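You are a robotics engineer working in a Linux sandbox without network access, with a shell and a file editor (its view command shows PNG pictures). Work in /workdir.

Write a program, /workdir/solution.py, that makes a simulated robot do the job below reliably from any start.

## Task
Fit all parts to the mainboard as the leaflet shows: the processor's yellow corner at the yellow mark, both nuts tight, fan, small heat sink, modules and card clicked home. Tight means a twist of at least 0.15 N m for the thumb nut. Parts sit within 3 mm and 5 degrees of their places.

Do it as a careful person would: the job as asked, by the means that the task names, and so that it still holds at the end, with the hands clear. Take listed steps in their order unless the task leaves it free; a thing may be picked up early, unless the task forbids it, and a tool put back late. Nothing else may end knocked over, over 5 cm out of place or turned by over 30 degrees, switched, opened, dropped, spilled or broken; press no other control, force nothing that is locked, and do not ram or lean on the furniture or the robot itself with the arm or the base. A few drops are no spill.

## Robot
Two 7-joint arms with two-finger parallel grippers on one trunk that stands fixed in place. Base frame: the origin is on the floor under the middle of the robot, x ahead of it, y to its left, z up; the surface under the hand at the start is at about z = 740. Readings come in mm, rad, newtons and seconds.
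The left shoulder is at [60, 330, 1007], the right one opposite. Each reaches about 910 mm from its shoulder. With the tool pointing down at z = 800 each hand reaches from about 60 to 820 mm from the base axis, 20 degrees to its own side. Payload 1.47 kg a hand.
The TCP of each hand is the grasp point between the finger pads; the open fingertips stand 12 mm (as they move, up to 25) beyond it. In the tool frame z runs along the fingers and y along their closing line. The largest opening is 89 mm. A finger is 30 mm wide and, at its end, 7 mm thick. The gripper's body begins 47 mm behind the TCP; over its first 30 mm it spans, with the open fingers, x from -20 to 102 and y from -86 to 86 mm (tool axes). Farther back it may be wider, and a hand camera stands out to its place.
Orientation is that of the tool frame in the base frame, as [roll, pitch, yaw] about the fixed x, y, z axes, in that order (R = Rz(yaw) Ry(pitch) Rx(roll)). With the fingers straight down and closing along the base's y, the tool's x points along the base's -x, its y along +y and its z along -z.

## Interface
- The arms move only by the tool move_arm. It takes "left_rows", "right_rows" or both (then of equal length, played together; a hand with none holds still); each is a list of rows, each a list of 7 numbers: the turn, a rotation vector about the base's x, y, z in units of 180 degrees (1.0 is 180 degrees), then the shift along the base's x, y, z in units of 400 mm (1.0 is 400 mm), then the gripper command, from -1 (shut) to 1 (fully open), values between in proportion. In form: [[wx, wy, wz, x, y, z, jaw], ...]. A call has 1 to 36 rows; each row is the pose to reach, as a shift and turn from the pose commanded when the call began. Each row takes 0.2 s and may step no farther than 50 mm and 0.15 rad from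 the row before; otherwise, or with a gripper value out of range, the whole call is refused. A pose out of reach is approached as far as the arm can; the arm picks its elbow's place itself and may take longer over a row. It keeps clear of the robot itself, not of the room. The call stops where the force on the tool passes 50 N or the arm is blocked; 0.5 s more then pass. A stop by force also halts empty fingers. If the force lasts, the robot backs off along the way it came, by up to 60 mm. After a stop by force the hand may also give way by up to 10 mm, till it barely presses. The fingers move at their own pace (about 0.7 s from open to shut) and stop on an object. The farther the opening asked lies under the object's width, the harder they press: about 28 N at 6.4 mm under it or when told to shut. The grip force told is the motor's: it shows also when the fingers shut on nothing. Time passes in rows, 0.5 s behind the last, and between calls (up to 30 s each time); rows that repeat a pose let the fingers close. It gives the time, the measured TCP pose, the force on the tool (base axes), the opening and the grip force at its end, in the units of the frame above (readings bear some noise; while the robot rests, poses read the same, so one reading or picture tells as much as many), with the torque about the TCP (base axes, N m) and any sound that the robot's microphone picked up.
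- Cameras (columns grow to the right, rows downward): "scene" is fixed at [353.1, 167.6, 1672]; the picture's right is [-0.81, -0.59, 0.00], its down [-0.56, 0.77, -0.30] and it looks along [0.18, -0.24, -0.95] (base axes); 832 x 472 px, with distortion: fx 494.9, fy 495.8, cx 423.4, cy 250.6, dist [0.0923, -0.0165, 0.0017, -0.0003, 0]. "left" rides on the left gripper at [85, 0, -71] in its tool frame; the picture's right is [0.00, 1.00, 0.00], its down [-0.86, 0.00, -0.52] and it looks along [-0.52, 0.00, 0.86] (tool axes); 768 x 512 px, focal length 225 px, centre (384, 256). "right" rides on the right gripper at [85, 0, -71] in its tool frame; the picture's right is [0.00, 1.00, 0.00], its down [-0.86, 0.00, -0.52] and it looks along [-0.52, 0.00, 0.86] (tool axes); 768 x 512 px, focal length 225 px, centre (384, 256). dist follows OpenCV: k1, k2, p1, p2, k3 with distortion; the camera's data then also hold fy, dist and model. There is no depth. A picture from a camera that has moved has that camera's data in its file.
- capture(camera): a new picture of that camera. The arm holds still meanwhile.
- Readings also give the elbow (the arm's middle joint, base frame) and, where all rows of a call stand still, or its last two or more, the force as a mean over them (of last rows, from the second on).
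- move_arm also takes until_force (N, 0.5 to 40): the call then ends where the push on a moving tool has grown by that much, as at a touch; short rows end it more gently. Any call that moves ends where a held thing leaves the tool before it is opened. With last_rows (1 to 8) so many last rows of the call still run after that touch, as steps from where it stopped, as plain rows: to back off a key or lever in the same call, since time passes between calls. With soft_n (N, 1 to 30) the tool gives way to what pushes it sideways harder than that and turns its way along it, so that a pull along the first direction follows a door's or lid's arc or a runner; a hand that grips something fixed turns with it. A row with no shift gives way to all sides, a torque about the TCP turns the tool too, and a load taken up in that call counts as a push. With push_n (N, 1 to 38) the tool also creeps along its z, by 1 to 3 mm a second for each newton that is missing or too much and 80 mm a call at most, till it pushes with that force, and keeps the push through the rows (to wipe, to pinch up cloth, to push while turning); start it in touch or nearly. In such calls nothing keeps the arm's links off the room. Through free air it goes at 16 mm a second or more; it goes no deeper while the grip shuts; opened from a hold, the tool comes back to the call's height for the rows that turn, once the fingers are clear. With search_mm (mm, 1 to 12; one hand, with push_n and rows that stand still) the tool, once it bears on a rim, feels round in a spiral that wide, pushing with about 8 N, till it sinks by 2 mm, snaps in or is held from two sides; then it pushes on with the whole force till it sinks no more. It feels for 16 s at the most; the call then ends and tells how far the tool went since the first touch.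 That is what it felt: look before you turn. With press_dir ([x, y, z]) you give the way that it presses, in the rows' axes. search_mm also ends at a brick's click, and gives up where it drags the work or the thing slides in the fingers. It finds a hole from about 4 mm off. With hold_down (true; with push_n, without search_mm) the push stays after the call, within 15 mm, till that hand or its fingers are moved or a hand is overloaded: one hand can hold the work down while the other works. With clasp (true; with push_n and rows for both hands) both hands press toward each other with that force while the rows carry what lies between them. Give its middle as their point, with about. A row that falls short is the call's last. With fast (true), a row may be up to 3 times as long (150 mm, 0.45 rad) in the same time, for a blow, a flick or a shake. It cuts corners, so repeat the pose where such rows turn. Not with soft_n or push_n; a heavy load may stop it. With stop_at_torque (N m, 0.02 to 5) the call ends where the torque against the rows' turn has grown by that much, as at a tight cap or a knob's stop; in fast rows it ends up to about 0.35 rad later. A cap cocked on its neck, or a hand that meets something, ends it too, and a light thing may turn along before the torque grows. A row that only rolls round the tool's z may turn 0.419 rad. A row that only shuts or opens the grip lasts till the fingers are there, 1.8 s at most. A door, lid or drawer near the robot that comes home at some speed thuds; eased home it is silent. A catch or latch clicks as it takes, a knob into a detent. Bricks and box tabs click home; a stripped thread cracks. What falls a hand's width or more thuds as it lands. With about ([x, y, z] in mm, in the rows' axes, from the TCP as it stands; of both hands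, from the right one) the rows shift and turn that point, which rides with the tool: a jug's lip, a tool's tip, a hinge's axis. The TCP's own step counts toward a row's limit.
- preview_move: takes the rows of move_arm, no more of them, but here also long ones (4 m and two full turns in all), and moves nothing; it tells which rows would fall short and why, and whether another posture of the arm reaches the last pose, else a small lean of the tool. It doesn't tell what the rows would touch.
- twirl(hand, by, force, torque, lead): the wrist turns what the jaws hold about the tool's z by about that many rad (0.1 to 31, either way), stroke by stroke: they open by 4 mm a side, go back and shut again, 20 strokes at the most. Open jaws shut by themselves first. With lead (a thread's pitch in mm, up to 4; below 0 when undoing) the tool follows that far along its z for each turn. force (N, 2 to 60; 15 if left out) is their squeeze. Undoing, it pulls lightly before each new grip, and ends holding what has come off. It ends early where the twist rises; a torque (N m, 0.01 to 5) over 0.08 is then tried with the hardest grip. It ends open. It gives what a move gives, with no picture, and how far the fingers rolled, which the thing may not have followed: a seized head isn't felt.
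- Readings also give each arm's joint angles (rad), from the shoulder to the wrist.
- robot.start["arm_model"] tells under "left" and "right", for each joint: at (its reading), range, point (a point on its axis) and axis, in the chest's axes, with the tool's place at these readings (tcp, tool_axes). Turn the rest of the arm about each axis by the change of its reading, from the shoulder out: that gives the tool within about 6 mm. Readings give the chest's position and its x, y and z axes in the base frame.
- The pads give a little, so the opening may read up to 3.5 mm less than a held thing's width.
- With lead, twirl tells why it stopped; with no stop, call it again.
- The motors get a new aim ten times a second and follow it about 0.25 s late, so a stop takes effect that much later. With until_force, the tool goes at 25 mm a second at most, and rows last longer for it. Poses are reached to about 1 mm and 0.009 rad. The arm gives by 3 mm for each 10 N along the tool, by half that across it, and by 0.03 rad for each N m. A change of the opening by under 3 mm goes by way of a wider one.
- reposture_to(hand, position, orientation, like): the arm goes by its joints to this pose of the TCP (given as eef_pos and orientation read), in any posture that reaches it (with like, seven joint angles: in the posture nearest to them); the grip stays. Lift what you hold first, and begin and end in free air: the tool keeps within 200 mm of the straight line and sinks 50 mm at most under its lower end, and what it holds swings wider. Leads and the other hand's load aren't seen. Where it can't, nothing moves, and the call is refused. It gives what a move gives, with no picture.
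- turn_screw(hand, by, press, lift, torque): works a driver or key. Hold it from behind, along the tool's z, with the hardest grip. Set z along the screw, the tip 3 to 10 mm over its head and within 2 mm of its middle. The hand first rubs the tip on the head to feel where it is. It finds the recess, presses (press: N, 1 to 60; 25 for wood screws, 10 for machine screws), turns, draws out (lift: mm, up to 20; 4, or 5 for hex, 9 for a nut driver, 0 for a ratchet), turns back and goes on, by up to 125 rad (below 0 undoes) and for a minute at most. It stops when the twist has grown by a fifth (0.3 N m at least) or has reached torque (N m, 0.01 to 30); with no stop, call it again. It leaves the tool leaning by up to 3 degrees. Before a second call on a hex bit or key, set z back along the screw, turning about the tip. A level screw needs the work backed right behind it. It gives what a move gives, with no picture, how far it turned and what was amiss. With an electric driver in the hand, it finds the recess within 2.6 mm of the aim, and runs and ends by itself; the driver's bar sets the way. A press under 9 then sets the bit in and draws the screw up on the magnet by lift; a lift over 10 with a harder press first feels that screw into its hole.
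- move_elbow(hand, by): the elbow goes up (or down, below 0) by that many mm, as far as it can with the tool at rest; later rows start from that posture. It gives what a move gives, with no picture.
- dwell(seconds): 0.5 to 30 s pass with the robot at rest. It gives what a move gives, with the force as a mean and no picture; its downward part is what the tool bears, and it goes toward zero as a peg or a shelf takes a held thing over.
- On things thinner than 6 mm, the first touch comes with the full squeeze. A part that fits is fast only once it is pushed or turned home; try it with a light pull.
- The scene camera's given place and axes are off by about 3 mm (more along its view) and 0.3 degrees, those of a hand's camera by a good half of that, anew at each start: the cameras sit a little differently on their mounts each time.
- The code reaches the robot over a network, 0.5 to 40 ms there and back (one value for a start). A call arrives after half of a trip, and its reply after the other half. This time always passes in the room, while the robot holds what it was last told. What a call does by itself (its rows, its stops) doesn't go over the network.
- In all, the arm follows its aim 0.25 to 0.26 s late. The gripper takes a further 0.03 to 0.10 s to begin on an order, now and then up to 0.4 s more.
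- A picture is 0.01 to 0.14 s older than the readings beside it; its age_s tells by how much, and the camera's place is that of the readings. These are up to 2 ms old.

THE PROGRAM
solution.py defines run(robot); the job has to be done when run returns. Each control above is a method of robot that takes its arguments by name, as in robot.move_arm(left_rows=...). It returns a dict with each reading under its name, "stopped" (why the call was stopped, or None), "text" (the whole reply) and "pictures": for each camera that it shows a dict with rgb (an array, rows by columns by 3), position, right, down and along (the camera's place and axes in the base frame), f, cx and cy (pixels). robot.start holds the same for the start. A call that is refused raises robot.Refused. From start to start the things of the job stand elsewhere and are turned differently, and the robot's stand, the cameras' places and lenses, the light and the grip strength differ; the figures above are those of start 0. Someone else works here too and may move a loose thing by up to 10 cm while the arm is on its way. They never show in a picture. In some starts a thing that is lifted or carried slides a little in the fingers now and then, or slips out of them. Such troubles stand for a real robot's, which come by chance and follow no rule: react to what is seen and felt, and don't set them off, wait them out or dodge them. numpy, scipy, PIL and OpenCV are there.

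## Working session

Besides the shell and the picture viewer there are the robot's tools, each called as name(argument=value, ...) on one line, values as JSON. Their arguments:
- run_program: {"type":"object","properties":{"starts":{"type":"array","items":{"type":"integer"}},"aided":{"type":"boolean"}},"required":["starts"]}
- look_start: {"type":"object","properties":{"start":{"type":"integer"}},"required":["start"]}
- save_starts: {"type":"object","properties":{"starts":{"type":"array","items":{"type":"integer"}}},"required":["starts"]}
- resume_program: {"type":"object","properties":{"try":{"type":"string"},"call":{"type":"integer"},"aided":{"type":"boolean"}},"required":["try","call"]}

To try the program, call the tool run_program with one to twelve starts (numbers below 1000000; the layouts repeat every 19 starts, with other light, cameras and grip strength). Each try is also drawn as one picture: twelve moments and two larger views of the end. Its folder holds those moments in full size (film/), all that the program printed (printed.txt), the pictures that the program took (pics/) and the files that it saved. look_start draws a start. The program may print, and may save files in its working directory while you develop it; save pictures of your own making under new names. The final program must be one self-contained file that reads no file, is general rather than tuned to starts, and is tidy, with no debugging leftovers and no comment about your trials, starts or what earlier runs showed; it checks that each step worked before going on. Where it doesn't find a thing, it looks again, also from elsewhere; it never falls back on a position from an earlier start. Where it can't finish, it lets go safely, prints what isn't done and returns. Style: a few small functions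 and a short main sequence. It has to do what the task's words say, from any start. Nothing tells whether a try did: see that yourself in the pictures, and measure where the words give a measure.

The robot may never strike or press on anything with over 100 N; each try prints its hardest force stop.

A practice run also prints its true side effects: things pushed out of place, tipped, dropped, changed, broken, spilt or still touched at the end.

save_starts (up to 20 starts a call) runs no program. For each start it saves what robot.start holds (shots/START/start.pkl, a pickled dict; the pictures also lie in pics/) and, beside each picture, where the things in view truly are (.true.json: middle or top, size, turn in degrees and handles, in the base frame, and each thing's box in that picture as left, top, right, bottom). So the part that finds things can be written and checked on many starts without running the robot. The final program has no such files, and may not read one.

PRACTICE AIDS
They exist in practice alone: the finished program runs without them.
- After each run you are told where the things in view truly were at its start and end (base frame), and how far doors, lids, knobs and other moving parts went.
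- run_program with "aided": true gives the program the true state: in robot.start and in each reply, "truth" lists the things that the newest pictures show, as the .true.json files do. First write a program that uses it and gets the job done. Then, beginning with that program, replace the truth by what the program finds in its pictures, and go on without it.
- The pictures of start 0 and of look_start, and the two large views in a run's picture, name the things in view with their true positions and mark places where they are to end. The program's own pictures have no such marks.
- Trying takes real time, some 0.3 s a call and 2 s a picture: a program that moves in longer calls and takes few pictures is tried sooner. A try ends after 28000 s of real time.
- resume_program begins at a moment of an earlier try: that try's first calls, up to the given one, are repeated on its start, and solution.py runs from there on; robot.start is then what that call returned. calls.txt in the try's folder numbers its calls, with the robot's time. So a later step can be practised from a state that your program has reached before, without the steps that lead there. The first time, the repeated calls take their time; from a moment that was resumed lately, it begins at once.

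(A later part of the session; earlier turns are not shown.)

```bash
cd /workdir; cat src/d_fit.py src/e_search.py
```

```text
# ---------------------------------------------------------------- seeing

OPPONENT = np.array([[1 / 3, 1 / 3, 1 / 3], [1, -1, 0], [0.5, 0.5, -1]])
CLAW = (255, 0, 255)


def fingertip(width):
    """How far the fingertips stand beyond the TCP at an opening."""
    return 55 * math.sqrt(1 - ((width - 18) / 110) ** 2) - 30


@functools.lru_cache(None)
def hand_shape(width):
    """Fingers, links, body and camera in the tool frame."""
    tip, half = fingertip(width), width / 2
    solids = [box(7, 0, 30, 50, -77, -45, CLAW), box(0, 0, 50, 55, -220, -77, CLAW),
              box(84, 0, 22, 30, -110, -47, CLAW)]
    finger = [(0, 0), (7, 0), (13, -30), (0, -37)]
    link = [(13, -30), (42, -58), (42, -90), (10, -90), (3, -37)]
    for side, outline in itertools.product((1, -1), (finger, link)):
        outline = [(side * (half + y), tip + z) for y, z in outline][::-side]
        corners, normals, edges, colour = prism(outline, -15.5, 15.5, CLAW)
        solids.append((corners[:, [2, 0, 1]], normals[:, [2, 0, 1]], edges, colour))
    return Shape(solids)


class View:
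    """One picture of a hand camera, with the camera's pose and the hand that hides part of it."""

    def __init__(self, picture, arm):
        self.image = (picture["rgb"] * arm.gain).astype(np.float32)
        self.hand, self.camera = arm.frame, arm.frame @ arm.mount
        self.focal, self.centre = picture["f"], np.array([picture["cx"], picture["cy"]]) - 0.5
        self.hidden = [(hand_shape(round(arm.width)), arm.frame)]

    def clear(self):
        """For each block of 4 x 4 pixels, whether the hand leaves it free."""
        pixels = grid_over(np.array([(2, 2), self.image.shape[1::-1]]), 4)
        ranges = render(self.hidden, self.camera[:3, 3], self.rays(pixels.reshape(-1, 2)))[0]
        return np.isinf(ranges).reshape(pixels.shape[:2])

    def project(self, points, camera=None):
        local = moved(inv(self.camera if camera is None else camera), points)
        return self.focal * local[..., :2] / np.maximum(local[..., 2:], 1.0) + self.centre

    def rays(self, pixels):
        flat = (pixels - self.centre) / self.focal
        return unit(np.c_[flat, np.ones(len(flat))]) @ self.camera[:3, :3].T

    def inside(self, pixels):
        return ((pixels > 6) & (pixels < np.array(self.image.shape[1::-1]) - 7)).all(-1)

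    def sample(self, pixels):
        return cv2.remap(self.image, pixels.astype(np.float32), None, cv2.INTER_LINEAR)

    def colours(self, points):
        """The colours at a table of points in the room, and which of the points are in sight."""
        pixels = self.project(points)
        seen = self.inside(pixels)
        seen[seen] = self.clear[tuple(pixels[seen].T.astype(int) // 4)]
        return self.sample(pixels), seen


def rarity(kinds):
    """Weights that let a few samples of one kind count beside many of another."""
    _, group, counts = np.unique(np.round(kinds), axis=0, return_inverse=True, return_counts=True)
    return (counts[group] + 4.0) ** -0.5


def visible_edges(shape, frame, view, others, limit=500):
    """Points on the shape's edges where the view should show a clear change of colour."""
    ends = shape.corners[shape.edges]
    seen = view.project(moved(frame, ends))
    lengths = np.minimum(norm(seen[:, 1] - seen[:, 0], axis=1), 600)
    counts = np.round(lengths / max(3.0, lengths.sum() / (6 * limit))).astype(int)
    edge = np.repeat(np.arange(len(ends)), counts)
    share = (np.arange(len(edge)) - np.repeat(np.cumsum(counts) - counts, counts) + 0.5) / counts[edge]
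    points = ends[edge, 0] + share[:, None] * (ends[edge, 1] - ends[edge, 0])
    placed = moved(frame, points)
    pixels = view.project(placed)
    across = unit(seen[edge, 1] - seen[edge, 0]) @ [[0, 1], [-1, 0]]
    scene, eye = [(shape, frame)] + others + view.hidden, view.camera[:3, 3]
    keep = view.inside(pixels)
    keep[keep] = render(scene, eye, view.rays(pixels[keep]))[0] > norm(placed[keep] - eye, axis=1) - 0.4
    points, pixels, across, edge = points[keep], pixels[keep], across[keep], edge[keep]
    a, b, c, d = (render(scene, eye, view.rays(pixels + s * across))[1] for s in (-1.6, -0.2, 0.2, 1.6))
    change, wide = (c - b) @ OPPONENT.T, (d - a) @ OPPONENT.T
    keep = (norm(change, axis=1) > 22) & (norm(wide - change, axis=1) < 0.5 * norm(change, axis=1))
    keep &= (a[:, 1] > 0) & (d[:, 1] > 0)
    kinds = np.c_[change / 30, abs(unit(ends[edge, 1] - ends[edge, 0]))][keep]
    return points[keep], across[keep], change[keep], rarity(kinds)


def edge_evidence(view, pixels, across, change, reach):
    """How strongly each expected change shows, at each half pixel along `across`."""
    steps = np.arange(-reach - 1, reach + 1.1, 0.5)
    line = pixels[:, None] + steps[:, None] * across[:, None]
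    along = across[:, None] @ [[0, 1], [-1, 0]]
    profile = sum(view.sample(line + s * along) for s in (-1, 0, 1)) @ OPPONENT.T / 3
    slope = profile[:, 4:] - profile[:, :-4] + profile[:, 3:-1] - profile[:, 1:-3]
    evidence = np.maximum((slope * unit(change)[:, None]).sum(2), 0)
    evidence *= (evidence / (norm(slope, axis=2) + 1e-6)) ** 2
    return evidence / np.maximum(8, 0.18 * norm(change, axis=1))[:, None]


def edge_peaks(evidence, reach):
    """For each half pixel, the offset and strength (up to 1) of the edge that is nearest to it."""
    before, top, after = evidence[:, :-2], evidence[:, 1:-1], evidence[:, 2:]
    steps = np.arange(-reach + 0.5, reach, 0.5)
    offsets = steps + 0.25 * (after - before) / np.maximum(2 * top - before - after, 1e-6)
    strength = np.minimum(top / 4, 1) * ((top >= before) & (top > after) & (top > 1))
    nearest = (strength[:, None] / (1 + np.square(steps - steps[:, None]) / 2)).argmax(2)
    return np.take_along_axis(offsets, nearest, 1), np.take_along_axis(strength, nearest, 1)


def settle(predict, edges, views, slack, reach):
    """The small step that lays predict(step) on the pictures' edges, and the share that it meets."""
    slack, start = np.array(slack, float), predict(np.zeros(len(slack)))
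    offsets, strength = edge_peaks(np.vstack([edge_evidence(view, p, e[1], e[2], reach)
                                              for view, p, e in zip(views, start, edges)]), reach)
    start, across = np.vstack(start), np.vstack([e[1] for e in edges])
    weights, rows = np.hstack([e[3] for e in edges]), np.arange(len(start))
    slopes = np.array([((np.vstack(predict(d)) - start) * across).sum(1) / 0.05
                       for d in 0.05 * np.eye(len(slack))]).T

    def misses(steps):
        shifts = steps @ slopes.T
        cells = np.clip(np.round(2 * (shifts + reach) - 1).astype(int), 0, offsets.shape[1] - 1)
        return offsets[rows, cells] - shifts, strength[rows, cells]

    steps, dice = np.zeros((1, len(slack))), np.random.default_rng(0)
    spread = np.minimum(slack, reach / np.maximum(abs(slopes).max(0), 1e-6))
    scans = np.vstack([share * np.diag(spread) for share in np.linspace(-1, 1, 41)])
    for blur in (2.0, 1.4, 1.0) if reach > 3 else ():
        scatter = spread * dice.normal(0, 0.4, (600, len(slack)))
        steps = np.vstack([steps, steps[0] + scans, dice.choice(steps, len(scatter)) + scatter])
        miss, strong = misses(steps)
        merit = strong / (1 + np.square(miss / blur)) @ weights / weights.sum()
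        steps, spread = steps[np.argsort(0.02 * np.square(steps / slack).sum(1) - merit)[:25]], spread / 2.5
    step = steps[0]
    for scale in np.geomspace(1.5, 0.4, 8):
        miss, strong = misses(step)
        weight = weights / weights.mean() * (strong > 0) / (1 + np.square(miss / scale)) ** 2
        stiffness = slopes.T @ (slopes * weight[:, None]) + np.diag(2 / np.square(slack))
        step = np.linalg.solve(stiffness, slopes.T @ (weight * (miss + slopes @ step)))
    return step, ((strong > 0) & (abs(miss) < 1)) @ weights / weights.sum()


ON_TABLE = (8, 8, 0.001, 0.001, 0.001, 8)


def fit(shape, frame, views, others=(), slack=ON_TABLE, reaches=(14, 10, 2.5)):
    """The shape's pose refined on the views, and the share of its edges that they confirm."""
    score = 0.0
    for reach in reaches:
        edges = [visible_edges(shape, frame, view, list(others)) for view in views]
        used = [(view, e) for view, e in zip(views, edges) if len(e[0]) >= 8]
        if not used:
            return frame, 0.0
        step, score = settle(lambda s: [v.project(moved(frame @ nudge(s), e[0])) for v, e in used],
                             [e for _, e in used], [v for v, _ in used], slack, reach)
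        frame = frame @ nudge(step)
    return frame, score


TABLE_AREA = np.array([[330.0, -440.0], [920.0, 440.0]])


def tones(colours):
    """Colours as brightness and hue, scaled so that 1 is a clear difference."""
    parts = colours @ OPPONENT.T.astype(np.float32)
    level, hue = parts[..., :1] + 30, parts[..., 1:]
    return np.concatenate([2 * np.log(level), 5 * hue / (level + norm(hue, axis=-1, keepdims=True))], -1)


def match(a, b):
    return np.exp(-0.7 * np.square(a - b).sum(-1))


def grid_over(area, step):
    return np.stack(np.meshgrid(*(np.arange(a, b, step) for a, b in area.T), indexing="ij"), -1)


def lifted(points, height):
    return np.concatenate([points, np.full((*points.shape[:-1], 1), height)], -1)


def table_gain(view):
    """The factors that bring the bare table in a picture to its plain grey."""
    colours, seen = view.colours(lifted(grid_over(np.array([[420, -220], [780, 220]]), 6), TABLE_Z))
    colours = colours[seen & (np.ptp(colours, axis=-1) < 0.25 * colours.mean(-1))]
    bright = np.argsort(colours.sum(1))[len(colours) // 2:len(colours) * 9 // 10]
    return GREY / np.median(colours[bright], 0)


def candidates(group, views, area, period=360, count=4, step=3.0):
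    """The poses on the table where a group of shapes, seen from above, best matches the views."""
    corners = np.vstack([moved(frame, shape.corners) for shape, frame in group])[:, :2]
    extent = np.array([corners.min(0) - 7, corners.max(0) + 7])
    spots = grid_over(extent, math.sqrt(np.ptp(extent, axis=0).prod() / 600)).reshape(-1, 2)
    ranges, colours = render(group, np.array([0, 0, 1e4]), unit(lifted(spots, -1e4)))
    heights = np.round(np.maximum(1e4 - ranges, 0) / 4) * 4
    exposed = (heights - heights[:, None] < 8 + 0.8 * norm(spots - spots[:, None], axis=-1)).all(1)
    spots, heights, colours = spots[exposed], heights[exposed], colours[exposed]
    kinds, kind = np.unique(np.c_[heights, colours], axis=0, return_inverse=True)
    grid, pad = grid_over(area, step), int(norm(spots, axis=1).max() / step) + 2
    fields = []
    for height in np.unique(heights):
        pictured, seen = zip(*(view.colours(lifted(grid, TABLE_Z + height)) for view in views))
        pictured, seen = tones(np.array(pictured)), np.array(seen)
        for colour in kinds[kinds[:, 0] == height, 1:]:
            field = ((match(pictured, tones(colour)) * seen).sum(0) + 0.1) / (seen.sum(0) + 0.5)
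            fields.append(np.pad(field.astype(np.float32), pad))
    yaws, weights = np.arange(0, period, min(10, 200 // pad)), rarity(colours)
    inner = (colours != GREY).any(1).astype(int)
    weights = (weights / np.bincount(inner, weights)[inner]).tolist()
    scores = np.zeros((len(yaws), 2, *grid.shape[:2]), np.float32)
    for score, yaw in zip(scores, yaws):
        cells = np.round(spots @ pose(yaw=yaw)[:2, :2].T / step).astype(int) + pad
        for (i, j), k, half, weight in zip(cells, kind, inner, weights):
            score[half] += weight * fields[k][i:i + grid.shape[0], j:j + grid.shape[1]]
    scores = scores[:, 0] * scores[:, 1] ** 2
    found = []
    for _ in range(count):
        turn, i, j = np.unravel_index(scores.argmax(), scores.shape)
        found.append((pose(*grid[i, j], TABLE_Z, yaws[turn]), float(scores[turn, i, j])))
        alike = abs((yaws - yaws[turn] + period / 2) % period - period / 2) < 50
        scores[alike[:, None, None] & (norm(grid - grid[i, j], axis=-1) < 10 + pad)] = 0
    return found


def likeness(shape, frame, views, others=()):
    """How well the colours in the views agree with the shape, where it should be in sight."""
    total = worth = 0.0
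    for view in views:
        corners = view.project(moved(frame, shape.corners))
        extent = np.clip([corners.min(0), corners.max(0) + 1], 0, view.image.shape[1::-1])
        pixels = grid_over(extent, max(1, math.sqrt(np.ptp(extent, axis=0).prod() / 1500))).reshape(-1, 2)
        eye, rays = view.camera[:3, 3], view.rays(pixels)
        ranges, colours = shape.cast(frame, eye, rays)
        front = view.inside(pixels) & (ranges < render(list(others) + view.hidden, eye, rays)[0])
        if front.sum() > 10:
            agree = match(tones(view.sample(pixels[None, front])[0]), tones(colours[front]))
            weights = rarity(colours[front])
            total, worth = total + agree @ weights, worth + weights.sum()
    return total / (worth + 1)
```

```bash
cd /workdir; cat src/f_arm.py src/g_bench.py
```

```text
# ---------------------------------------------------------------- arms

DOWN = pose(yaw=180, roll=180)
LENS = pose(85, 0, -71) @ pose(pitch=-31.15) @ pose(yaw=90)
WRIST_LENGTH, WRIST_OFFSET, FULL_STRETCH = 247.0, 76.0, 644.0
TWIST_RANGE = (-140, 160)
TRAVEL_Z = TABLE_Z + 110


class Arm:
    """One arm: its readings, its moves and its camera."""

    def __init__(self, robot, name):
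        self.robot, self.name, self.side = robot, name, 1 if name == "left" else -1
        self.shoulder = np.add(robot.start["chest position"], robot.start["arm_model"][name]["point"][0])
        self.mount, self.gain = LENS, np.ones(3)
        self.held, self.clicked = None, False
        self.read(robot.start)
        self.aim, self.opening = self.frame, min(self.width, 89.0)

    def read(self, reply):
        self.frame = pose(*reply[self.name + "_eef_pos"], *np.degrees(reply[self.name + "_orientation"])[::-1])
        self.force = np.array(reply.get(self.name + "_mean force", reply[self.name + "_ft_force"]))
        self.torque = np.array(reply[self.name + "_torque"])
        self.width = reply[self.name + "_gripper_width"]
        self.stopped = reply["stopped"] or ""
        self.clicked |= "snap" in str(reply.get("heard"))

    def bearing(self, frame):
        x, y = frame[:2, 3] - self.shoulder[:2]
        return math.degrees(math.atan2(y, x))

    def twist(self, frame):
        """How far the wrist is turned from its middle, where the camera is on the far side."""
        return (self.side * (yaw_of(frame) + 180 - self.bearing(frame)) + 180) % 360 - 180

    def upright(self, x, y, z, twist):
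        """A pose with the fingers straight down."""
        return pose(x, y, z, self.bearing(pose(x, y)) + self.side * twist - 180) @ DOWN

    def stretch(self, frame):
        """The distance from shoulder to wrist that a pose needs."""
        x, y, z = moved(inv(frame), self.shoulder)
        return math.hypot(math.hypot(x, y) - WRIST_OFFSET, z + WRIST_LENGTH)

    def within_reach(self, frame):
        """The pose, leaned toward the shoulder about its lowest point if it is too far away."""
        tip = inv(self.frame) @ self.held.frame if self.held else pose(z=20)
        pivot = pose(*(frame @ tip)[:3, 3], self.bearing(frame))
        for lean in np.arange(0, 45, 0.25):
            leaned = pivot @ pose(pitch=-lean) @ inv(pivot) @ frame
            if self.stretch(leaned) <= FULL_STRETCH:
                break
        return leaned

    def route(self, start, goal, step):
        """Poses on the line between two poses, with the wrist turning the way that it can."""
        turn = self.side * (self.twist(goal) - self.twist(start)) + self.bearing(goal) - self.bearing(start)
        rest = gap(start, pose(yaw=-turn) @ goal)[3:]
        shift = goal[:3, 3] - start[:3, 3]
        count = max(1, math.ceil(max(norm(shift) / step, (abs(turn) + norm(rest)) / 7)))
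        frames = []
        for share in np.arange(1, count + 1) / count:
            frame = pose(yaw=share * turn) @ start @ nudge(np.r_[0, 0, 0, share * rest])
            frame[:3, 3] = start[:3, 3] + share * shift
            frames.append(frame)
        return frames

    def follow(self, frames, **options):
        """Runs through the poses; returns whether the call ran to its end."""
        rows = []
        for frame in frames[:36]:
            turn = Rotation.from_matrix(frame[:3, :3] @ self.aim[:3, :3].T).as_rotvec() / np.pi
            rows.append([*turn.tolist(), *((frame - self.aim)[:3, 3] / 400).tolist(), self.opening / 44.5 - 1])
        self.read(self.robot.move_arm(**{self.name + "_rows": rows}, **options))
        stopped, self.aim = self.stopped, frames[len(rows) - 1]
        if not stopped and norm((self.aim - self.frame)[:3, 3]) > 2 and norm(self.force) < 3:
            self.read(self.robot.dwell(seconds=0.5))
        error = gap(self.aim, self.frame)
        self.aim = self.frame if stopped or norm(error[:3]) > 3 else self.aim @ nudge(0.4 * error)
        trace(self, frames, options)
        self.check_hold()
        return not stopped and (len(frames) <= 36 or self.follow(frames[36:], **options))

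    def check_hold(self):
        if self.held and self.width < self.held.width / 2:
            part = self.release()
            raise Lost(f"the {part.name} slipped out of the fingers")

    def release(self, base=None):
        part, self.held = self.held, None
        part.put(part.frame, base)
        return part

    def shift(self, x, y, z, **options):
        return self.follow([pose(x, y, z) @ self.aim], **options)

    def go(self, *goals, step=40, **options):
        """Moves in straight lines through the poses and comes to rest at the last."""
        frames = [self.aim]
        for goal in goals:
            frames += self.route(frames[-1], self.within_reach(goal), step)
        arrived = self.follow(frames[1:] + frames[-1:], **options)
        if not arrived and not options:
            raise Trouble(f"the {self.name} arm was stopped on its way")
        return arrived

    def aloft(self, frame):
        """The pose, raised until the hand and what it holds pass over everything."""
        corners = hand_shape(0).corners
        if self.held:
            corners = np.vstack([corners, moved(self.held.place, self.held.shape.corners)])
        return raised(frame, max(0, TRAVEL_Z - moved(frame, corners)[:, 2].min()))

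    def travel(self, goal):
        """Goes up, across and down to a pose."""
        if norm((goal - self.aim)[:2, 3]) < 15 and norm(gap(self.aim, goal)[3:]) < 10:
            return self.go(goal)
        self.go(self.aloft(self.aim), self.aloft(goal), goal)

    def roll(self, angle, **options):
        """Turns the hand about its fingers, clockwise from behind."""
        shares = np.linspace(0, 1, int(abs(angle) / 23.2) + 2)[1:]
        return self.follow([self.aim @ pose(yaw=share * angle) for share in shares], **options)

    def unload(self, force=0.0):
        """Backs off until the hand presses down with no more than about this force."""
        for _ in range(5):
            excess = self.force - (0, 0, min(force, self.force[2]))
            if norm(excess) > 2.5:
                self.shift(*(excess * (0.08, 0.08, 0.3)))

    def jaws(self, opening):
        self.opening = min(opening, 89.0)
        self.follow([self.aim])

    def park(self):
        goal = self.upright(400, 320 * self.side, TABLE_Z + 220, np.clip(self.twist(self.aim), -90, 90))
        if norm((goal - self.aim)[:3, 3]) > 10:
            self.travel(goal)

    def look(self):
        self.read(self.robot.dwell(seconds=0.5))
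        self.check_hold()
        picture = self.robot.capture(camera=self.name)["pictures"][self.name]
        return View(picture, self)

    def look_at(self, x, y, height, twist):
        self.travel(self.upright(x, y, TABLE_Z + height, twist))
        return self.look()


# ---------------------------------------------------------------- what is where

SURVEYS = [((600, 85, -70), (600, 145, 105)), ((480, 230, 0), (700, 160, 60)), ((450, 60, -110), (680, 60, 120))]
IN_SLOT, IN_HAND = (1, 1, 0.5, 1, 1, 1), (1, 0.2, 5, 0.3, 2, 0.3)
SURE = 0.45


class Bench:
    """The two arms, and what is known about the things of the job."""

    def __init__(self, robot):
        self.arms = [Arm(robot, "right"), Arm(robot, "left")]
        self.board, holders, self.parts = kit()
        self.things = [self.board, *holders, *self.parts]
        self.area = None

    def scene(self, *without):
        return [(t.shape, t.frame) for t in self.things if t.known and t not in without]

    def use(self, arm):
        for other in self.arms:
            if other is not arm:
                other.park()

    def judge(self, thing, frame, views, slack=ON_TABLE, reaches=(14, 10, 2.5)):
        """The thing's pose refined from a guess, and how sure the views make it."""
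        carried = [t for t in self.things if t.base is thing]
        others = self.scene(thing, *carried) + [(t.shape, frame @ t.place) for t in carried]
        best = fit(thing.shape, frame, views, others, slack, reaches)
        while thing.ribs and slack[0] > thing.ribs:
            beside = [fit(thing.shape, best[0] @ pose(x), views, others, slack, (2.5,)) for x in both([thing.ribs])]
            if max(score for _, score in beside) < best[1] + 0.02:
                break
            best = max(beside, key=lambda found: found[1])
        like = likeness(thing.shape, best[0], views, others)
        note('judge', thing.name, desc(best[0]), 'moved', gap(frame, best[0]).round(1), f'edges {best[1]:.2f} like {like:.2f}')
        return best[0], best[1] * min(1, like / 0.4)

    def confirm(self, thing, views, slack=ON_TABLE, reaches=(14, 10, 2.5)):
        """Whether the views show the thing about where it was; if so its pose is corrected."""
        frame, sure = self.judge(thing, thing.frame, views, slack, reaches)
        if sure > SURE:
            thing.put(frame, thing.base)
        note('   ', truth_of(thing))
        return sure > SURE

    def see(self, part, views):
        """Whether the views show a part about where it was, on the table or on its base."""
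        if part.base is None:
            return self.confirm(part, views)
        return self.confirm(part.base, views) and (self.confirm(part, views, IN_SLOT, (4, 2.5)) or part.fastening == "screw")

    def see_held(self, arm, view):
        """Measures how far the held part has slid in the fingers."""
        part = arm.held
        slack = np.sqrt(np.kron(np.eye(2), np.square(part.place[:3, :3].T)) @ np.square(IN_HAND))
        guesses = [arm.frame @ pose(z=slide) @ part.place for slide in (0, 4)]
        found = [self.judge(part, guess, [view], slack, (6, 2.5)) for guess in guesses]
        frame, sure = found[int(found[1][1] > found[0][1] + 0.05)]
        if sure > SURE:
            part.put(frame, arm)
        note('   held', truth_of(part))

    def search(self, thing, views, area):
        """Looks for a thing that stands on the table somewhere in an area."""
        group = [(thing.shape, np.eye(4))] + [(t.shape, t.place) for t in self.things if t.base is thing]
        found = [(*self.judge(thing, guess, views), merit)
                 for guess, merit in candidates(group, views, area, thing.period, 3)]
        frame, sure, _ = max(found, key=lambda f: f[1] * f[2])
        if sure > SURE - 0.05:
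            thing.put(frame)
        return sure > SURE - 0.05

    def survey(self, wanted):
        """Looks over the whole table, from more and more places, until the things are found."""
        views = []
        for stations in SURVEYS:
            for arm in self.arms:
                self.use(arm)
                new = [arm.look_at(x, y * arm.side, 230, twist) for x, y, twist in stations]
                gain = np.mean([table_gain(view) for view in new], 0).astype(np.float32)
                arm.gain = arm.gain * gain
                for view in new:
                    view.image *= gain
                views += new
            wanted = [thing for thing in wanted if not self.search(thing, views, TABLE_AREA)]
            if not wanted:
                return
        raise Trouble("not found: " + ", ".join(thing.name for thing in wanted))

    def calibrate(self, arm):
        """Corrects the camera's place on the hand, from the board seen with the hand turned three ways."""
        self.use(arm)
        views = [arm.look_at(*self.board.frame[:2, 3], 130, twist) for twist in (90, 0, -90)]
        frame, mount, others = self.board.frame, arm.mount, self.scene(self.board)
        for reach in (8, 6, 4, 2.5, 2.5):
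            edges = [visible_edges(BOARD, frame, view, others) for view in views]
            step, score = settle(
                lambda s: [v.project(moved(frame @ pose(s[0], s[1], 0, s[2]), e[0]), v.camera @ nudge(s[3:]))
                           for v, e in zip(views, edges)], edges, views, (3, 3, 1, 2, 2, 2, 0.2, 0.2, 0.2), reach)
            frame, mount = frame @ pose(step[0], step[1], 0, step[2]), mount @ nudge(step[3:])
            for view in views:
                view.camera = view.hand @ mount
        note('calibrate', arm.name, gap(LENS, mount), f'{score:.2f}', desc(frame))
        if score > 0.55:
            arm.mount = mount
            self.board.put(frame)
        return score > 0.55

    def get_bearings(self):
        self.survey([thing for thing in self.things if thing.base is None])
        corners = np.vstack([moved(frame, shape.corners) for shape, frame in self.scene()])
        self.area = np.array([corners.min(0), corners.max(0)])[:, :2]
        for arm in self.arms[::-1]:
            if not self.calibrate(arm):
                self.find_again(self.board, arm)
                self.calibrate(arm)

    def find_again(self, thing, arm):
        """Finds a thing that has been moved or dropped, first near where it was."""
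        spot = thing.frame[:2, 3]
        views = [arm.look_at(*spot, 190, twist) for twist in (-80, 80)]
        for base, place in [thing.home, (self.board, thing.seat)] if isinstance(thing, Part) else []:
            if base is not None and self.confirm(base, views):
                frame, sure = self.judge(thing, base.frame @ place, views, IN_SLOT, (6, 2.5))
                if sure > SURE:
                    return thing.put(frame, base)
        if not self.search(thing, views, spot + [[-160], [160]]):
            self.survey([thing])
```

```bash
cd /workdir; cat src/h_plan.py src/i_job.py; echo ------; cat /tmp/src_010/h_plan.py
```

```text
# ---------------------------------------------------------------- choosing grips

PLAY = 11  # how much wider than a part the fingers open
ACROSS = {"x": pose(yaw=90), "y": pose(), "z": pose(roll=90)}

Grip = collections.namedtuple("Grip", "cost hand width")     # the hand's pose in the part's frame
Hold = collections.namedtuple("Hold", "cost arm grip frame")  # an arm with a grip on the part at a pose


def pinch_grips(block, half_x, width, half_z):
    """Grips that close along the y axis of a block: from all round, at several places and depths."""
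    face = np.insert(grid_over(np.array([[-1, -1], [1.01, 1.01]]), 0.05).reshape(-1, 2) * (half_x, half_z), 1, 0, 1)
    full = min(1, 15 / half_x) * min(1, 9 / half_z) if half_x > half_z else min(1, 15 / half_z) * min(1, 9 / half_x)
    for angle in range(0, 360, 15):
        x, _, z = (face @ pose(pitch=angle)[:3, :3]).T
        for aside in np.linspace(-1, 1, 9) * (x.max() + 11):
            under = z[abs(x - aside) < 15]
            for depth in (1.5, 2.5, 5, 7.5, 10, 13, 18):
                share = min(1, (under < under.min() + depth).sum() / len(face) / full)
                hand = block @ pose(pitch=angle) @ pose(aside, 0, under.min() + depth - fingertip(width))
                for flip in (0, 180):
                    yield Grip(3 * (1 - share) + 10 / depth + abs(aside) / 6, hand @ pose(yaw=flip), width)


@functools.lru_cache(None)
def grips(shape, pinches):
    """All grips in which the fingers touch the part only where they should, the best first."""
    found = []
    for rank, (axes, middle, halves) in enumerate(pinches):
        for axis in axes:
            half_x, half_y, half_z = abs(np.array(halves) @ ACROSS[axis][:3, :3])
            for grip in pinch_grips(pose(*middle) @ ACROSS[axis], half_x, 2 * half_y, half_z):
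                if clearance(hand_shape(round(grip.width + 2)), grip.hand, [(shape, np.eye(4))]) > 0:
                    found.append(grip._replace(cost=grip.cost + 2 * rank))
    return sorted(found, key=lambda grip: grip.cost)


def crowding(bench, hand, width, play, *without):
    """How little room the hand has at a pose and on its way there; infinite if none."""
    shape, scene = hand_shape(round(width + play)), bench.scene(*without)
    floor = moved(hand, hand_shape(round(width)).corners)[:, 2].min() - TABLE_Z
    room = floor + 0.5
    for back in (0, 20):
        room = min(room, clearance(shape, hand @ pose(z=-back), scene)) if room >= 0 else room
    x, y, height = moved(raised(hand, -TABLE_Z), shape.corners).T
    (_, right), (far, left) = bench.area
    beyond = max(0, *(x - far - 10 - height / 2), *(np.maximum(right - y, y - left)[height < 100] - 25))
    return max(0, 2 - room) + beyond / 4 if room >= 0 else math.inf


def best_holds(bench, part, frames, play):
    """A function that gives the easiest Hold of an arm with a grip, at one of the frames."""
    def best_hold(arm, grip, enough=math.inf):
        best = Hold(math.inf, arm, grip, None)
        for strain, frame in sorted(((arm.strain(f @ grip.hand), f) for f in frames), key=lambda s: s[0]):
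            if strain < min(best.cost, enough):
                cost = strain + crowding(bench, frame @ grip.hand, grip.width, play, part)
                best = Hold(cost, arm, grip, frame) if cost < best.cost else best
        return best
    return best_hold


# ---------------------------------------------------------------- carrying

HOVER = 45


def approach(bench, part):
    """Plans the part's move, and hovers over it until a look confirms where it is."""
    for _ in range(5):
        arm, grip, goal = plan(bench, part)
        bench.use(arm)
        expected, arm.opening = part.frame @ grip, part.width + PLAY
        arm.travel(raised(expected, HOVER))
        if not bench.see(part, [arm.look()]):
            bench.find_again(part, arm)
        elif norm(gap(expected, part.frame @ grip)) < 8:
            return arm, grip, goal
    raise Trouble(f"the {part.name} cannot be made out")


def pick(arm, part, grip):
    """Grips the part and draws it straight up."""
    hand = part.frame @ grip
    arm.go(raised(hand, 25))
    if arm.go(hand, step=4, until_force=5):
        error = gap(arm.frame, hand)
        arm.jaws(0)
        if abs(arm.width - part.width) < 2.5:
            part.put(arm.frame @ nudge(error * (1, 0, 1, 0, 1, 0)) @ inv(grip), arm)
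            arm.held = part
            return arm.go(raised(arm.aim, 20), step=5)
    let_go(arm, part.width + PLAY)
    raise Lost(f"the fingers missed the {part.name}")


def let_go(arm, opening):
    arm.unload()
    arm.jaws(opening)
    arm.go(raised(arm.aim, HOVER), step=10)


def line_up(bench, arm, goal, height):
    """Holds the part over its goal on the board, and measures board and part afresh."""
    for _ in range(4):
        expected = bench.board.frame @ goal @ inv(arm.held.place)
        arm.travel(raised(expected, height))
        view = arm.look()
        bench.see_held(arm, view)
        if not bench.confirm(bench.board, [view]):
            bench.find_again(bench.board, arm)
        elif norm(gap(expected, bench.board.frame @ goal @ inv(arm.held.place))) < 8:
            return
    raise Trouble("the mainboard cannot be made out")


def press(arm, goal, limit):
    """Pushes the held part down in line with its goal, until it clicks, resists or strays."""
    for _ in range(25):
        error = (goal - arm.held.frame)[:3, 3]
        note('      rel', gap(goal, arm.held.frame).round(1))
        if arm.clicked or arm.force[2] > limit or norm(error[:2]) > 2.5 or error[2] > 6:
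            return
        arm.shift(*(0.5 * error[:2] + 0.06 * arm.force[:2]), -1.2)


def insert(arm, goal):
    """Lowers the held part to its goal; returns whether it got home."""
    part, arm.clicked = arm.held, False
    clicks = part.fastening == "click"
    arm.go(raised(goal, part.entry + 2 - part.release) @ inv(part.place), step=5, until_force=4)
    arm.go(raised(goal, -1) @ inv(part.place), step=1.5, until_force=3)
    for _ in range(3):
        if part.fastening != "press":
            press(arm, goal, 20 if clicks else 4)
        error = gap(goal, part.frame)
        if arm.clicked or not clicks and error[2] < 1.5 or norm(error[:2]) > 2.5:
            break
        arm.unload(5)
        arm.follow([pose(*goal[:3, 0] * along) @ arm.aim for along in (1.2, 2.4, 0, -1.2, -2.4, 0)])
    note('RESULT insert', part.name, error.round(1), arm.clicked)
    return arm.clicked if clicks else error[2] < 1.5 and norm(error[:2]) < 2.5


def place(bench, arm, goal):
    """Sets the held part into its place on the board and lets go of it."""
    part = arm.held
    line_up(bench, arm, goal, 75)
    for _ in range(6):
        line_up(bench, arm, goal, part.entry + 10)
        home = insert(arm, bench.board.frame @ goal)
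        if home:
            arm.release().put(bench.board.frame @ raised(goal, -part.release), bench.board)
            return let_go(arm, part.width + PLAY - 4)
        arm.unload()
        arm.go(raised(arm.aim, 25), step=5)
    raise Trouble(f"the {part.name} does not go in")


def press_down(bench, arm, part):
    """Presses on the top of a part with the shut fingers; returns how far it stands proud."""
    top = part.frame @ pose(z=part.shape.high[2])
    hand = arm.upright(*raised(top, fingertip(0))[:3, 3], arm.twist(arm.aim))
    arm.opening = 0
    arm.travel(raised(hand, 15))
    arm.go(raised(hand, -2), step=1.5, until_force=3)
    for _ in range(8):
        if arm.force[2] < 10:
            arm.shift(0, 0, -1.2)
    proud = (arm.frame - hand)[2, 3]
    note('RESULT press_down', part.name, round(proud, 1))
    arm.unload()
    arm.go(raised(hand, HOVER), step=10)
    return proud


def install(bench, part):
    """Carries a part to the board, again and again if need be, until it is seen to be there."""
    for _ in range(6):
        note('=====', part.name)
        arm, grip, goal = approach(bench, part)
        try:
            pick(arm, part, grip)
            place(bench, arm, goal)
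            if part.fastening == "press":
                press_down(bench, arm, part)
            if bench.see(part, [arm.look()]):
                return
            note('RESULT unconfirmed', part.name)
            return
        except Lost as lost:
            note('RESULT lost', lost)
            bench.find_again(part, arm)
    raise Trouble(f"the {part.name} keeps getting lost")


# ---------------------------------------------------------------- nuts

def twist_tight(arm):
    """Twists on in short steps; returns whether the nut resists well over the twist asked for."""
    firm = 0
    for _ in range(12):
        firm += not arm.roll(12, stop_at_torque=0.3) or arm.torque[2] > 0.19
        note('      torque', arm.torque)
        if firm == 3:
            break
    return firm == 3


def screw(bench, nut, strokes):
    """Turns a nut down by so many strokes at most; returns whether it is tight."""
    note('=====', 'screw', nut.name)
    arm = min(bench.arms, key=lambda a: a.stretch(a.upright(*nut.frame[:3, 3], 0)))
    first, last = TWIST_RANGE[::-arm.side]

    def around_nut():
        return arm.upright(*moved(bench.board.frame @ nut.seat, (0, 0, 23.8 + fingertip(nut.width))), first)

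    bench.use(arm)
    arm.opening = nut.width + PLAY
    arm.travel(raised(around_nut(), HOVER))
    if not bench.confirm(bench.board, [arm.look()]):
        bench.find_again(bench.board, arm)
        arm.travel(raised(around_nut(), HOVER))
    resists = tight = False
    for _ in range(strokes):
        if not arm.go(around_nut(), step=4, until_force=6):
            break
        arm.jaws(0)
        if abs(arm.width - nut.width) > 2.5:
            break
        tight = resists and twist_tight(arm)
        resists = not (resists or arm.roll(abs(last - first), stop_at_torque=0.15))
        arm.jaws(nut.width + PLAY)
        if tight:
            break
        arm.roll(arm.side * (arm.twist(arm.aim) - first))
    let_go(arm, nut.width + PLAY)
    note('RESULT screw', nut.name, tight)
    return tight


def tighten(bench, nuts):
    """Runs both nuts down, then tightens them in turn."""
    screw(bench, nuts[0], 6)
    for nut in nuts[::-1] + nuts[1:]:
        if not screw(bench, nut, 14) and not screw(bench, nut, 6):
            raise Trouble(f"the {nut.name} does not come tight")


# ---------------------------------------------------------------- the job

def run(robot):
    bench = Bench(robot)
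    _T['bench'] = bench
    nuts = [part for part in bench.parts if part.fastening == "screw"]
    to_do = list(bench.parts)
    try:
        bench.get_bearings()
        for part in bench.parts:
            install(bench, part)
            if part is nuts[-1]:
                tighten(bench, nuts)
            to_do.remove(part)
    except (Trouble, robot.Refused) as trouble:
        print(f"Stopped, because {trouble}. Not done:", ", ".join(part.name for part in to_do))
        note('RESULT stopped', trouble)
    for arm in bench.arms:
        arm.park()
------


# ---------------------------------------------------------------- choosing grips

PLAY = 11  # how much wider than a part the fingers open


def grips(part):
    """The hand's poses in the part's frame, each with its cost."""
    for tilt in range(-part.tilt, part.tilt + 1, 5):
        height = part.pinch[1] + 15 * abs(math.sin(math.radians(tilt)))
        for turn in range(0, 360, part.turns):
            tips = pose(0, part.pinch[0], height, turn) @ pose(pitch=tilt) @ DOWN
            yield tips @ pose(z=-fingertip(part.width)), abs(tilt) / 5


def effort(bench, arm, hand, opening, *without):
    """How awkward it is to come down to a hand pose: infinite if out of reach or in collision."""
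    stretch, twist = arm.stretch(hand), arm.twist(hand)
    if stretch > FULL_STRETCH + 12 or not TWIST_RANGE[0] < twist < TWIST_RANGE[1]:
        return math.inf
    shape, scene = hand_shape(round(opening)), bench.scene(*without)
    room = min(clearance(shape, raised(hand, height), scene) for height in (0, 20))
    if room < 0:
        return math.inf
    x, y, height = moved(raised(hand, -TABLE_Z), shape.corners).T
    (_, right), (far, left) = bench.area
    beyond = max(0, *(x - far - 10 - height / 2), *(np.maximum(right - y, y - left)[height < 100] - 25))
    return (max(0, stretch - FULL_STRETCH + 4) / 2 + stretch / 200 + (twist / 130) ** 2
            + max(0, 2 - room) + beyond / 4)


def best_move(bench, part, start, goals):
    """Cost, arm, grip and goal of the easiest way to carry the part from a pose to one of several."""
    best, opening = (math.inf, None, None, None), part.width + PLAY
    for (grip, cost), arm in itertools.product(sorted(grips(part), key=lambda g: g[1]), bench.arms):
        if cost < best[0]:
            cost += effort(bench, arm, start @ grip, opening, part)
        for goal in goals if cost < best[0] else ():
            total = cost + effort(bench, arm, goal @ grip, opening - 4, part)
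            if total < best[0]:
                best = total, arm, grip, goal
    return best


def plan(bench, part):
    """Arm, grip and goal for the part: its seat if it can go there in one move, else a spot on the table."""
    seats = [raised(bench.board.frame @ part.seat @ pose(yaw=turn), part.release + 0.5)
             for turn in range(0, 360, part.period)]
    cost, arm, grip, goal = best_move(bench, part, part.frame, seats)
    note('plan', part.name, f'{cost:.1f}', arm and arm.name, grip is not None and (gap(DOWN, grip)[3:].round(), [(round(arm.stretch(f @ grip)), round(arm.twist(f @ grip))) for f in (part.frame, goal)]))
    if arm is None:
        raise Trouble(f"neither arm can carry the {part.name} to its place")
    return arm, grip, inv(bench.board.frame) @ goal
```

```bash
cd /workdir; cat dev/trace.py dev/off.py dev/res.sh dev/build.sh; cat /tmp/p1.py; ls runs 2>/dev/null; ls -d */
```

```text
import pickle as _pk
np.set_printoptions(precision=2, suppress=True, linewidth=200)
_T = {'n': 0, 'calls': 0, 'truth': None, 't': 0}
_LOG = open('log.txt', 'a', buffering=1)
def note(*a): print(' ', *a, file=_LOG)
def trace(a, frames, options):
    import sys
    f = sys._getframe(2)
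    while f.f_code.co_name in ('go', 'travel', 'follow', 'jaws', 'shift'): f = f.f_back
    e = a.frame[:3, 3] - frames[-1][:3, 3]
    note(f"#{_T['calls']} {_T['t']:.0f}s {a.name[0]} {f.f_code.co_name} n{len(frames)} {options or ''} at {a.frame[:3,3].round(1)} e {e.round(1)} {gap(frames[-1], a.frame)[3:].round(1)} f {a.force.round(1)} w {a.width} q7 {_T[a.name][6]:.2f} tw {a.twist(a.frame):.0f} st {a.stretch(a.frame):.0f}", _T['heard'] or '', a.stopped[:60])
def desc(T): return f"{T[:3,3].round(1)} yaw {yaw_of(T):.1f} tilt {gap(pose(*T[:3,3],yaw_of(T)),T)[3:5].round(1)}"
_read0 = Arm.read
def _read(s, rep):
    _T['t'] = rep['time']; _T[s.name] = rep[s.name + '_joint angles']; _T['heard'] = rep.get('heard'); _T['calls'] += rep is not s.robot.start
    _read0(s, rep)
Arm.read = _read
def _look(s):
    s.read(s.robot.dwell(seconds=0.5)); s.check_hold()
    cap = s.robot.capture(camera=s.name); p = cap['pictures'][s.name]; _T['calls'] += 1; _T['n'] += 1
    v = View(p, s); v.id = _T['n']; v.truth = cap.get('truth')
    _T['truth'] = cap.get('truth')
    _pk.dump(dict(jpg=cv2.imencode('.png', p['rgb'])[1], f=p['f'], cx=p['cx'], cy=p['cy'], frame=s.frame, mount=s.mount, gain=s.gain, width=s.width, name=s.name, truth=cap.get('truth'), call=_T['calls'], things=[(t.name, t.frame if t.known else None, getattr(t.base, 'name', None)) for t in _T['bench'].things] if 'bench' in _T else None), open(f"v{_T['n']:03d}.pkl", 'wb'))
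    note(f"#{_T['calls']} look v{_T['n']:03d}")
    return v
Arm.look = _look

def truth_of(thing):
    th = _T['truth']
    if not th: return ''
    th = th['things'] if isinstance(th, dict) else th
    key = thing.name.replace('first ', '').replace('second ', '')
    c = [t for t in th if t['name'] == key or t['name'] == 'processor ' + key]
    if not c: return 'unseen'
    mid = moved(thing.frame, (thing.shape.low + thing.shape.high) / 2)
    t = min(c, key=lambda t: norm(mid - t['centre']))
    return f"truth-est {(np.array(t['centre']) - mid).round(1)} yaw {t.get('yaw')} tilt {t.get('tilt')}"
import sys,glob,pickle,time,types; sys.path.insert(0,'/workdir/dev')
for _f in sorted(glob.glob('/workdir/src/[a-z]_*.py')): exec(compile(open(_f).read(),_f,'exec'))
from PIL import Image
from geo import tile,gam
np.set_printoptions(precision=2,suppress=True,linewidth=190)
def note(*a): print(' ',*a)
def desc(T): return f"{T[:3,3].round(1)} yaw {yaw_of(T):.1f} tilt {gap(pose(*T[:3,3],yaw_of(T)),T)[3:5].round(1)}"
def loadv(f,gain=None,mount=None):
    d=pickle.load(open(f,'rb')); p=dict(rgb=cv2.imdecode(d['jpg'],1),f=d['f'],cx=d['cx'],cy=d['cy'])
    a=types.SimpleNamespace(frame=d['frame'],mount=d['mount'] if mount is None else mount,gain=d['gain'] if gain is None else gain,width=d['width'],name=d['name'])
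    v=View(p,a); v.d=d; v.arm=a; v.truth=d['truth']; return v
LAY=pickle.load(open('/workdir/dev/layouts.pkl','rb'))
def true_pose(start,name,k=0,z=740):
    c,y=LAY[start%19][name][k]; return pose(c[0],c[1],z,y)
def overlay(shape,frame,v,others=(),size=400,pad=14):
    pts,ac,ch,_=visible_edges(shape,frame,v,list(others))
    px=v.project(moved(frame,shape.corners)); lo=np.clip(px.min(0)-pad,0,[767,511]); hi=np.clip(px.max(0)+pad,0,[767,511])
    s=size/max(max(hi-lo),20); M=np.array([[s,0,-lo[0]*s],[0,s,-lo[1]*s]])
    im=gam(np.clip(cv2.warpAffine(v.image,M,(size,size),flags=cv2.INTER_CUBIC),0,255),0.7)
    if len(pts):
        p=v.project(moved(frame,pts)); o_,s_=edge_peaks(edge_evidence(v,p,ac,ch,2.5),2.5); off,good=o_[:,4],s_[:,4]>0
        for q,o,g in zip((p-lo)*s,off,good): cv2.circle(im,tuple(int(round(a)) for a in q),1,(0,255,255) if g and abs(o)<1 else (255,0,255),-1)
    return im
def shot(v,s=1,g=0.8): return cv2.resize(gam(np.clip(v.image,0,255),g),None,fx=s,fy=s,interpolation=cv2.INTER_AREA)
CAL2={'right':np.array([1.082,-0.719,-0.312,0.016,-0.034,0.063]),'left':np.array([0.76,0.16,-0.346,0.072,-0.007,-0.008])}
def load2(pat,run='/workdir/runs/003_start2/'):
    out=[]
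    for f in sorted(glob.glob(run+pat)):
        rep,cap=pickle.load(open(f,'rb')); (n,p),=cap['pictures'].items()
        T=pose(*rep[n+'_eef_pos'],*np.degrees(rep[n+'_orientation'])[::-1])
        a=types.SimpleNamespace(frame=T,mount=LENS@pose(roll=-0.07)@nudge(CAL2[n]),gain=np.array([1.02,1.04,1.08]),width=rep[n+'_gripper_width'],name=n)
        v=View(p,a); v.name=f.split('/')[-1]; v.truth=cap.get('truth'); out.append(v)
    return out
B2=pose(564.87,-24.99,740,-95.31); PH2=pose(465.29,-194.93,740,-94.92); CH2=pose(509.6,141.1,740,-90.44)
KIT={t.name:t for t in (lambda k:[k[0],*k[1],*k[2]])(kit())}
def V(run,st,i): return loadv(f'/workdir/runs/{run:03d}_start{st}/v{i:03d}.pkl')
def known(v): return {n:f for n,f,b in v.d['things'] if f is not None}
def scene_of(v,*wo): return [(KIT[n].shape,f) for n,f in known(v).items() if n not in wo]
def tru(v,name):
    th=v.truth['things'] if isinstance(v.truth,dict) else v.truth
    return [t for t in th if name in t['name']]
def crop(v,frame,shape,size=400,pad=14,g=0.7):
    px=v.project(moved(frame,shape.corners)); lo=np.clip(px.min(0)-pad,0,[767,511]); hi=np.clip(px.max(0)+pad,0,[767,511])
    s=size/max(max(hi-lo),20); M=np.array([[s,0,-lo[0]*s],[0,s,-lo[1]*s]])
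    return gam(np.clip(cv2.warpAffine(v.image,M,(size,size),flags=cv2.INTER_CUBIC),0,255),g)
#!/bin/bash
# usage: res.sh RUN [starts]
r=$1; shift
for d in $(ls -dv /workdir/runs/${r}_start*); do s=${d##*start}; if [ $# -gt 0 ] && [[ ! " $* " =~ " $s " ]]; then continue; fi
echo -n "[$s] "; grep -h 'RESULT' $d/log.txt | sed -E 's/ *RESULT //; s/first /1/; s/second /2/; s/thumb nut/nut/; s/ heat sink//; s/memory module/mem/; s/ module//; s/processor/cpu/; s/clock //; s/video //' | python3 -c "
import sys,re
o=[]
for l in sys.stdin:
    l=l.strip(); m=re.match(r'insert (\S+) \[(.*)\] (\w+)',l)
    if m:
        e=[float(x) for x in m[2].split()]; ok=m[3]=='True' or (m[1] in('cpu','large','1nut','2nut','cell') and e[2]<1.5 and abs(e[0])+abs(e[1])<3)
        if not ok: o.append(f'{m[1]}({e[0]:.1f},{e[1]:.1f},{e[2]:.1f})')
        else: o.append(m[1][:2])
    elif l.startswith('screw'): o.append('T' if 'True' in l else 't')
    elif l.startswith('press_down'): o.append('pd'+l.split()[-1])
    else: o.append('<'+l[:60]+'>')
print(' '.join(o))"; done
#!/bin/sh
cd /workdir; cat src/*.py dev/trace.py $1 > solution.py; python3 -m py_compile solution.py && wc -l solution.py
exec(open('/workdir/dev/off.py').read())
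def fake(st):
    s=pickle.load(open(f'/workdir/shots/{st}/start.pkl','rb')); b=Bench(types.SimpleNamespace(start=s))
    for t in b.things:
        if t.base is None:
            n={'fan':'processor fan'}.get(t.name,t.name)
            if n in LAY[st]: t.put(true_pose(st,n))
            elif n=='parts holder':
                c,y=LAY[st]['processor'][0]; t.put(pose(c[0],c[1],740,y)@pose(24,44))
            else:
                c,y=LAY[st]['video card'][0]; t.put(pose(c[0],c[1],740,y)@pose(0,37.3,0,-90))
    c=np.vstack([moved(f,s.corners) for s,f in b.scene()]); b.area=np.array([c.min(0),c.max(0)])[:,:2]; return b
def note(*a): pass
if __name__=='__main__':
  for st in map(int,sys.argv[1:]):
    b=fake(st); o=f'{st:2d}'; t=time.time()
    for p in b.parts:
        arm,grip,goal=plan(b,p); goal=b.board.frame@goal; cost=0
        if arm is None: o+=f' | {p.name[:5]} NONE  '
        else: o+=f" | {arm.name[0]}{cost:3.0f} t{round(math.degrees(math.acos(min(1,-grip[2,2])))):2d} {max(arm.stretch(f@grip) for f in (p.frame,goal)):.0f}"
        p.put(b.board.frame@p.seat,b.board)
    print(o,f'{time.time()-t:.0f}s')
002_start2
003_start2
004_start2
005_start2
006_start2
007_start2
007_start21
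007_start40
007_start59
008_start2
009_start0
009_start1
009_start10
009_start11
009_start13
009_start15
009_start17
009_start3
009_start4
009_start6
009_start8
009_start9
010_start0
010_start1
010_start10
010_start13
010_start16
010_start17
010_start2
010_start3
010_start4
010_start6
010_start8
010_start9
__pycache__/
dev/
pics/
runs/
shots/
src/
start0/
```

```bash
cd /workdir; dev/res.sh 010; ls runs/010_start2 | head -20; cat /tmp/src_010/c_kit.py | sed -n 45,110p
```

```text
[0] cp pd-0.6 la 1n <lost the 2nut slipped out of the fingers> <stopped row 1 steps farther than a row can; nothing moved>
[1] cp pd-0.5 la 1n 2n t T T T fan(-0.5,2.8,-0.0) fan(-0.3,2.6,1.1) fa sm fl <lost the cell slipped out of the fingers> <stopped the right arm was stopped on its way>
[2] cp pd-0.4 la <unconfirmed large> 1n 2n t T T T fa sm fl ce ca 1m 2m
[3] <lost the cpu slipped out of the fingers> <stopped the right arm was stopped on its way>
[4] cp pd-0.4 la 1n 2n t T T T fan(-1.3,2.6,-1.4) fa sm fl ce ca 1m 2m
[6] cp pd-0.7 la 1n 2n t T T T fa <lost the small slipped out of the fingers> <lost the fingers missed the small> small(-0.0,0.2,-0.6) small(-0.1,0.2,-0.6) small(0.2,-0.1,-0.6) small(0.2,0.2,-0.4) small(0.4,0.2,-0.8) small(0.4,0.3,-0.4) <stopped the small does not go in>
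[8] cp pd-0.4 la 1n 2n t T T T fa sm fl ce ca 1m 2m
[9] cp pd-0.5 la <unconfirmed large> 1n 2n t T T T fan(-1.3,2.2,-0.6) fan(0.5,-0.6,4.2) fan(-1.5,2.9,-0.6) fan(-2.9,0.8,4.1) fan(-1.3,2.5,0.8) fan(-1.3,2.9,-0.6) <stopped the fan does not go in>
[10] cp pd-0.7 la 1n 2n t T T T fa sm fl cell(1.6,2.4,9.6) ce ca 1m 2m
[13] cp pd-0.8 la <unconfirmed large> 1n 2n t T T T fa small(-1.6,0.4,-1.1) small(-0.9,0.5,-0.8) small(-1.4,0.4,-1.1) small(-1.3,0.4,-1.1) small(-1.0,0.3,-0.9) small(-1.2,0.5,-1.0) <stopped the small does not go in>
[16] <stopped row 1 steps farther than a row can; nothing moved>
[17] <stopped row 1 steps farther than a row can; nothing moved>
calls.txt
film
film.png
log.txt
pics
printed.txt
solution.py
v001.pkl
v002.pkl
v003.pkl
v004.pkl
v005.pkl
v006.pkl
v007.pkl
v008.pkl
v009.pkl
v010.pkl
v011.pkl
v012.pkl
v013.pkl


@dataclasses.dataclass(eq=False)
class Thing:
    """Something of the job.  Its place is kept relative to its base: a holder, a hand or the board."""
    name: str
    shape: Shape
    base: object = None
    place: np.ndarray = None
    period: int = 360       # it looks and fits the same after this turn
    ribs: float = 0         # pitch of a pattern along x that can mislead a fit

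    @property
    def frame(self):
        return self.place if self.base is None else self.base.frame @ self.place

    @property
    def known(self):
        return self.place is not None and getattr(self.base, "known", True)

    def put(self, frame, base=None):
        self.base, self.place = base, frame if base is None else inv(base.frame) @ frame


@dataclasses.dataclass(eq=False)
class Part(Thing):
    seat: np.ndarray = None  # its pose on the board
    width: float = 0         # between the fingers
    pinch: tuple = (0, 0)    # y and z of the fingertips' middle
    turns: int = 180         # it can be gripped after each such turn
    tilt: int = 0            # how far the hand may lean on it
    entry: float = 12        # height over the seat where it may first touch the board
    release: float = 0       # height over the seat where the hand has to let go of it
    fastening: str = "click"
    home: tuple = None

    def __post_init__(self):
        self.home = self.base, self.place


def kit():
    """The board, the holders, and the parts in the order of the leaflet."""
    board, rack, stand = Thing("mainboard", BOARD), Thing("parts holder", PARTS_HOLDER), Thing("card holder", CARD_HOLDER)
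    parts = [Part("processor", PROCESSOR, rack, pose(-24, -44, 18), seat=pose(0, 18, 20), width=40, pinch=(0, -1),
                  turns=90, release=8.2, fastening="press"),
             Part("large heat sink", LARGE_SINK, period=180, ribs=4.25, seat=pose(0, 18, 26.8), width=51.7,
                  pinch=(0, 7), tilt=30, entry=16, fastening="rest")]
    parts += [Part(f"{which} thumb nut", NUT, rack, pose(30, y, 8), period=30, seat=pose(x, 18, 32.7), width=21.6,
                   pinch=(0, 20), turns=30, tilt=20, entry=14, release=4.9, fastening="screw")
              for which, y, x in (("first", -6, 50), ("second", -52, -50))]
    parts += [Part("fan", FAN, period=90, seat=pose(0, 18, 51.8), width=50, pinch=(0, 2), turns=90, tilt=20, entry=8),
              Part("small heat sink", SMALL_SINK, period=90, seat=pose(-66, -15, 17), width=26, pinch=(0, 5),
                   turns=90, tilt=45, entry=6),
              Part("flash module", FLASH, rack, pose(0, 54, 8), seat=pose(68, 58, 17), width=7, pinch=(0, 17), tilt=30),
              Part("clock cell", CELL, rack, pose(-26, 8, 8), seat=pose(-68, 58, 16.6), width=3, pinch=(0, 10),
                   tilt=20, release=0.6, fastening="rest"),
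              Part("video card", CARD, stand, pose(35, 0, 8, 90, 0, 2), seat=pose(0, 72, 16.8), width=6.2,
                   pinch=(-2.3, 25), tilt=45)]
    parts += [Part(f"{which} memory module", MEMORY, stand, pose(x, 0, 8, 90, 0, 2), seat=pose(0, y, 17), width=6.4,
                   pinch=(0, 14), tilt=20, entry=16) for which, x, y in (("first", 0, -43), ("second", -35, -67))]
    return board, [rack, stand], parts
```

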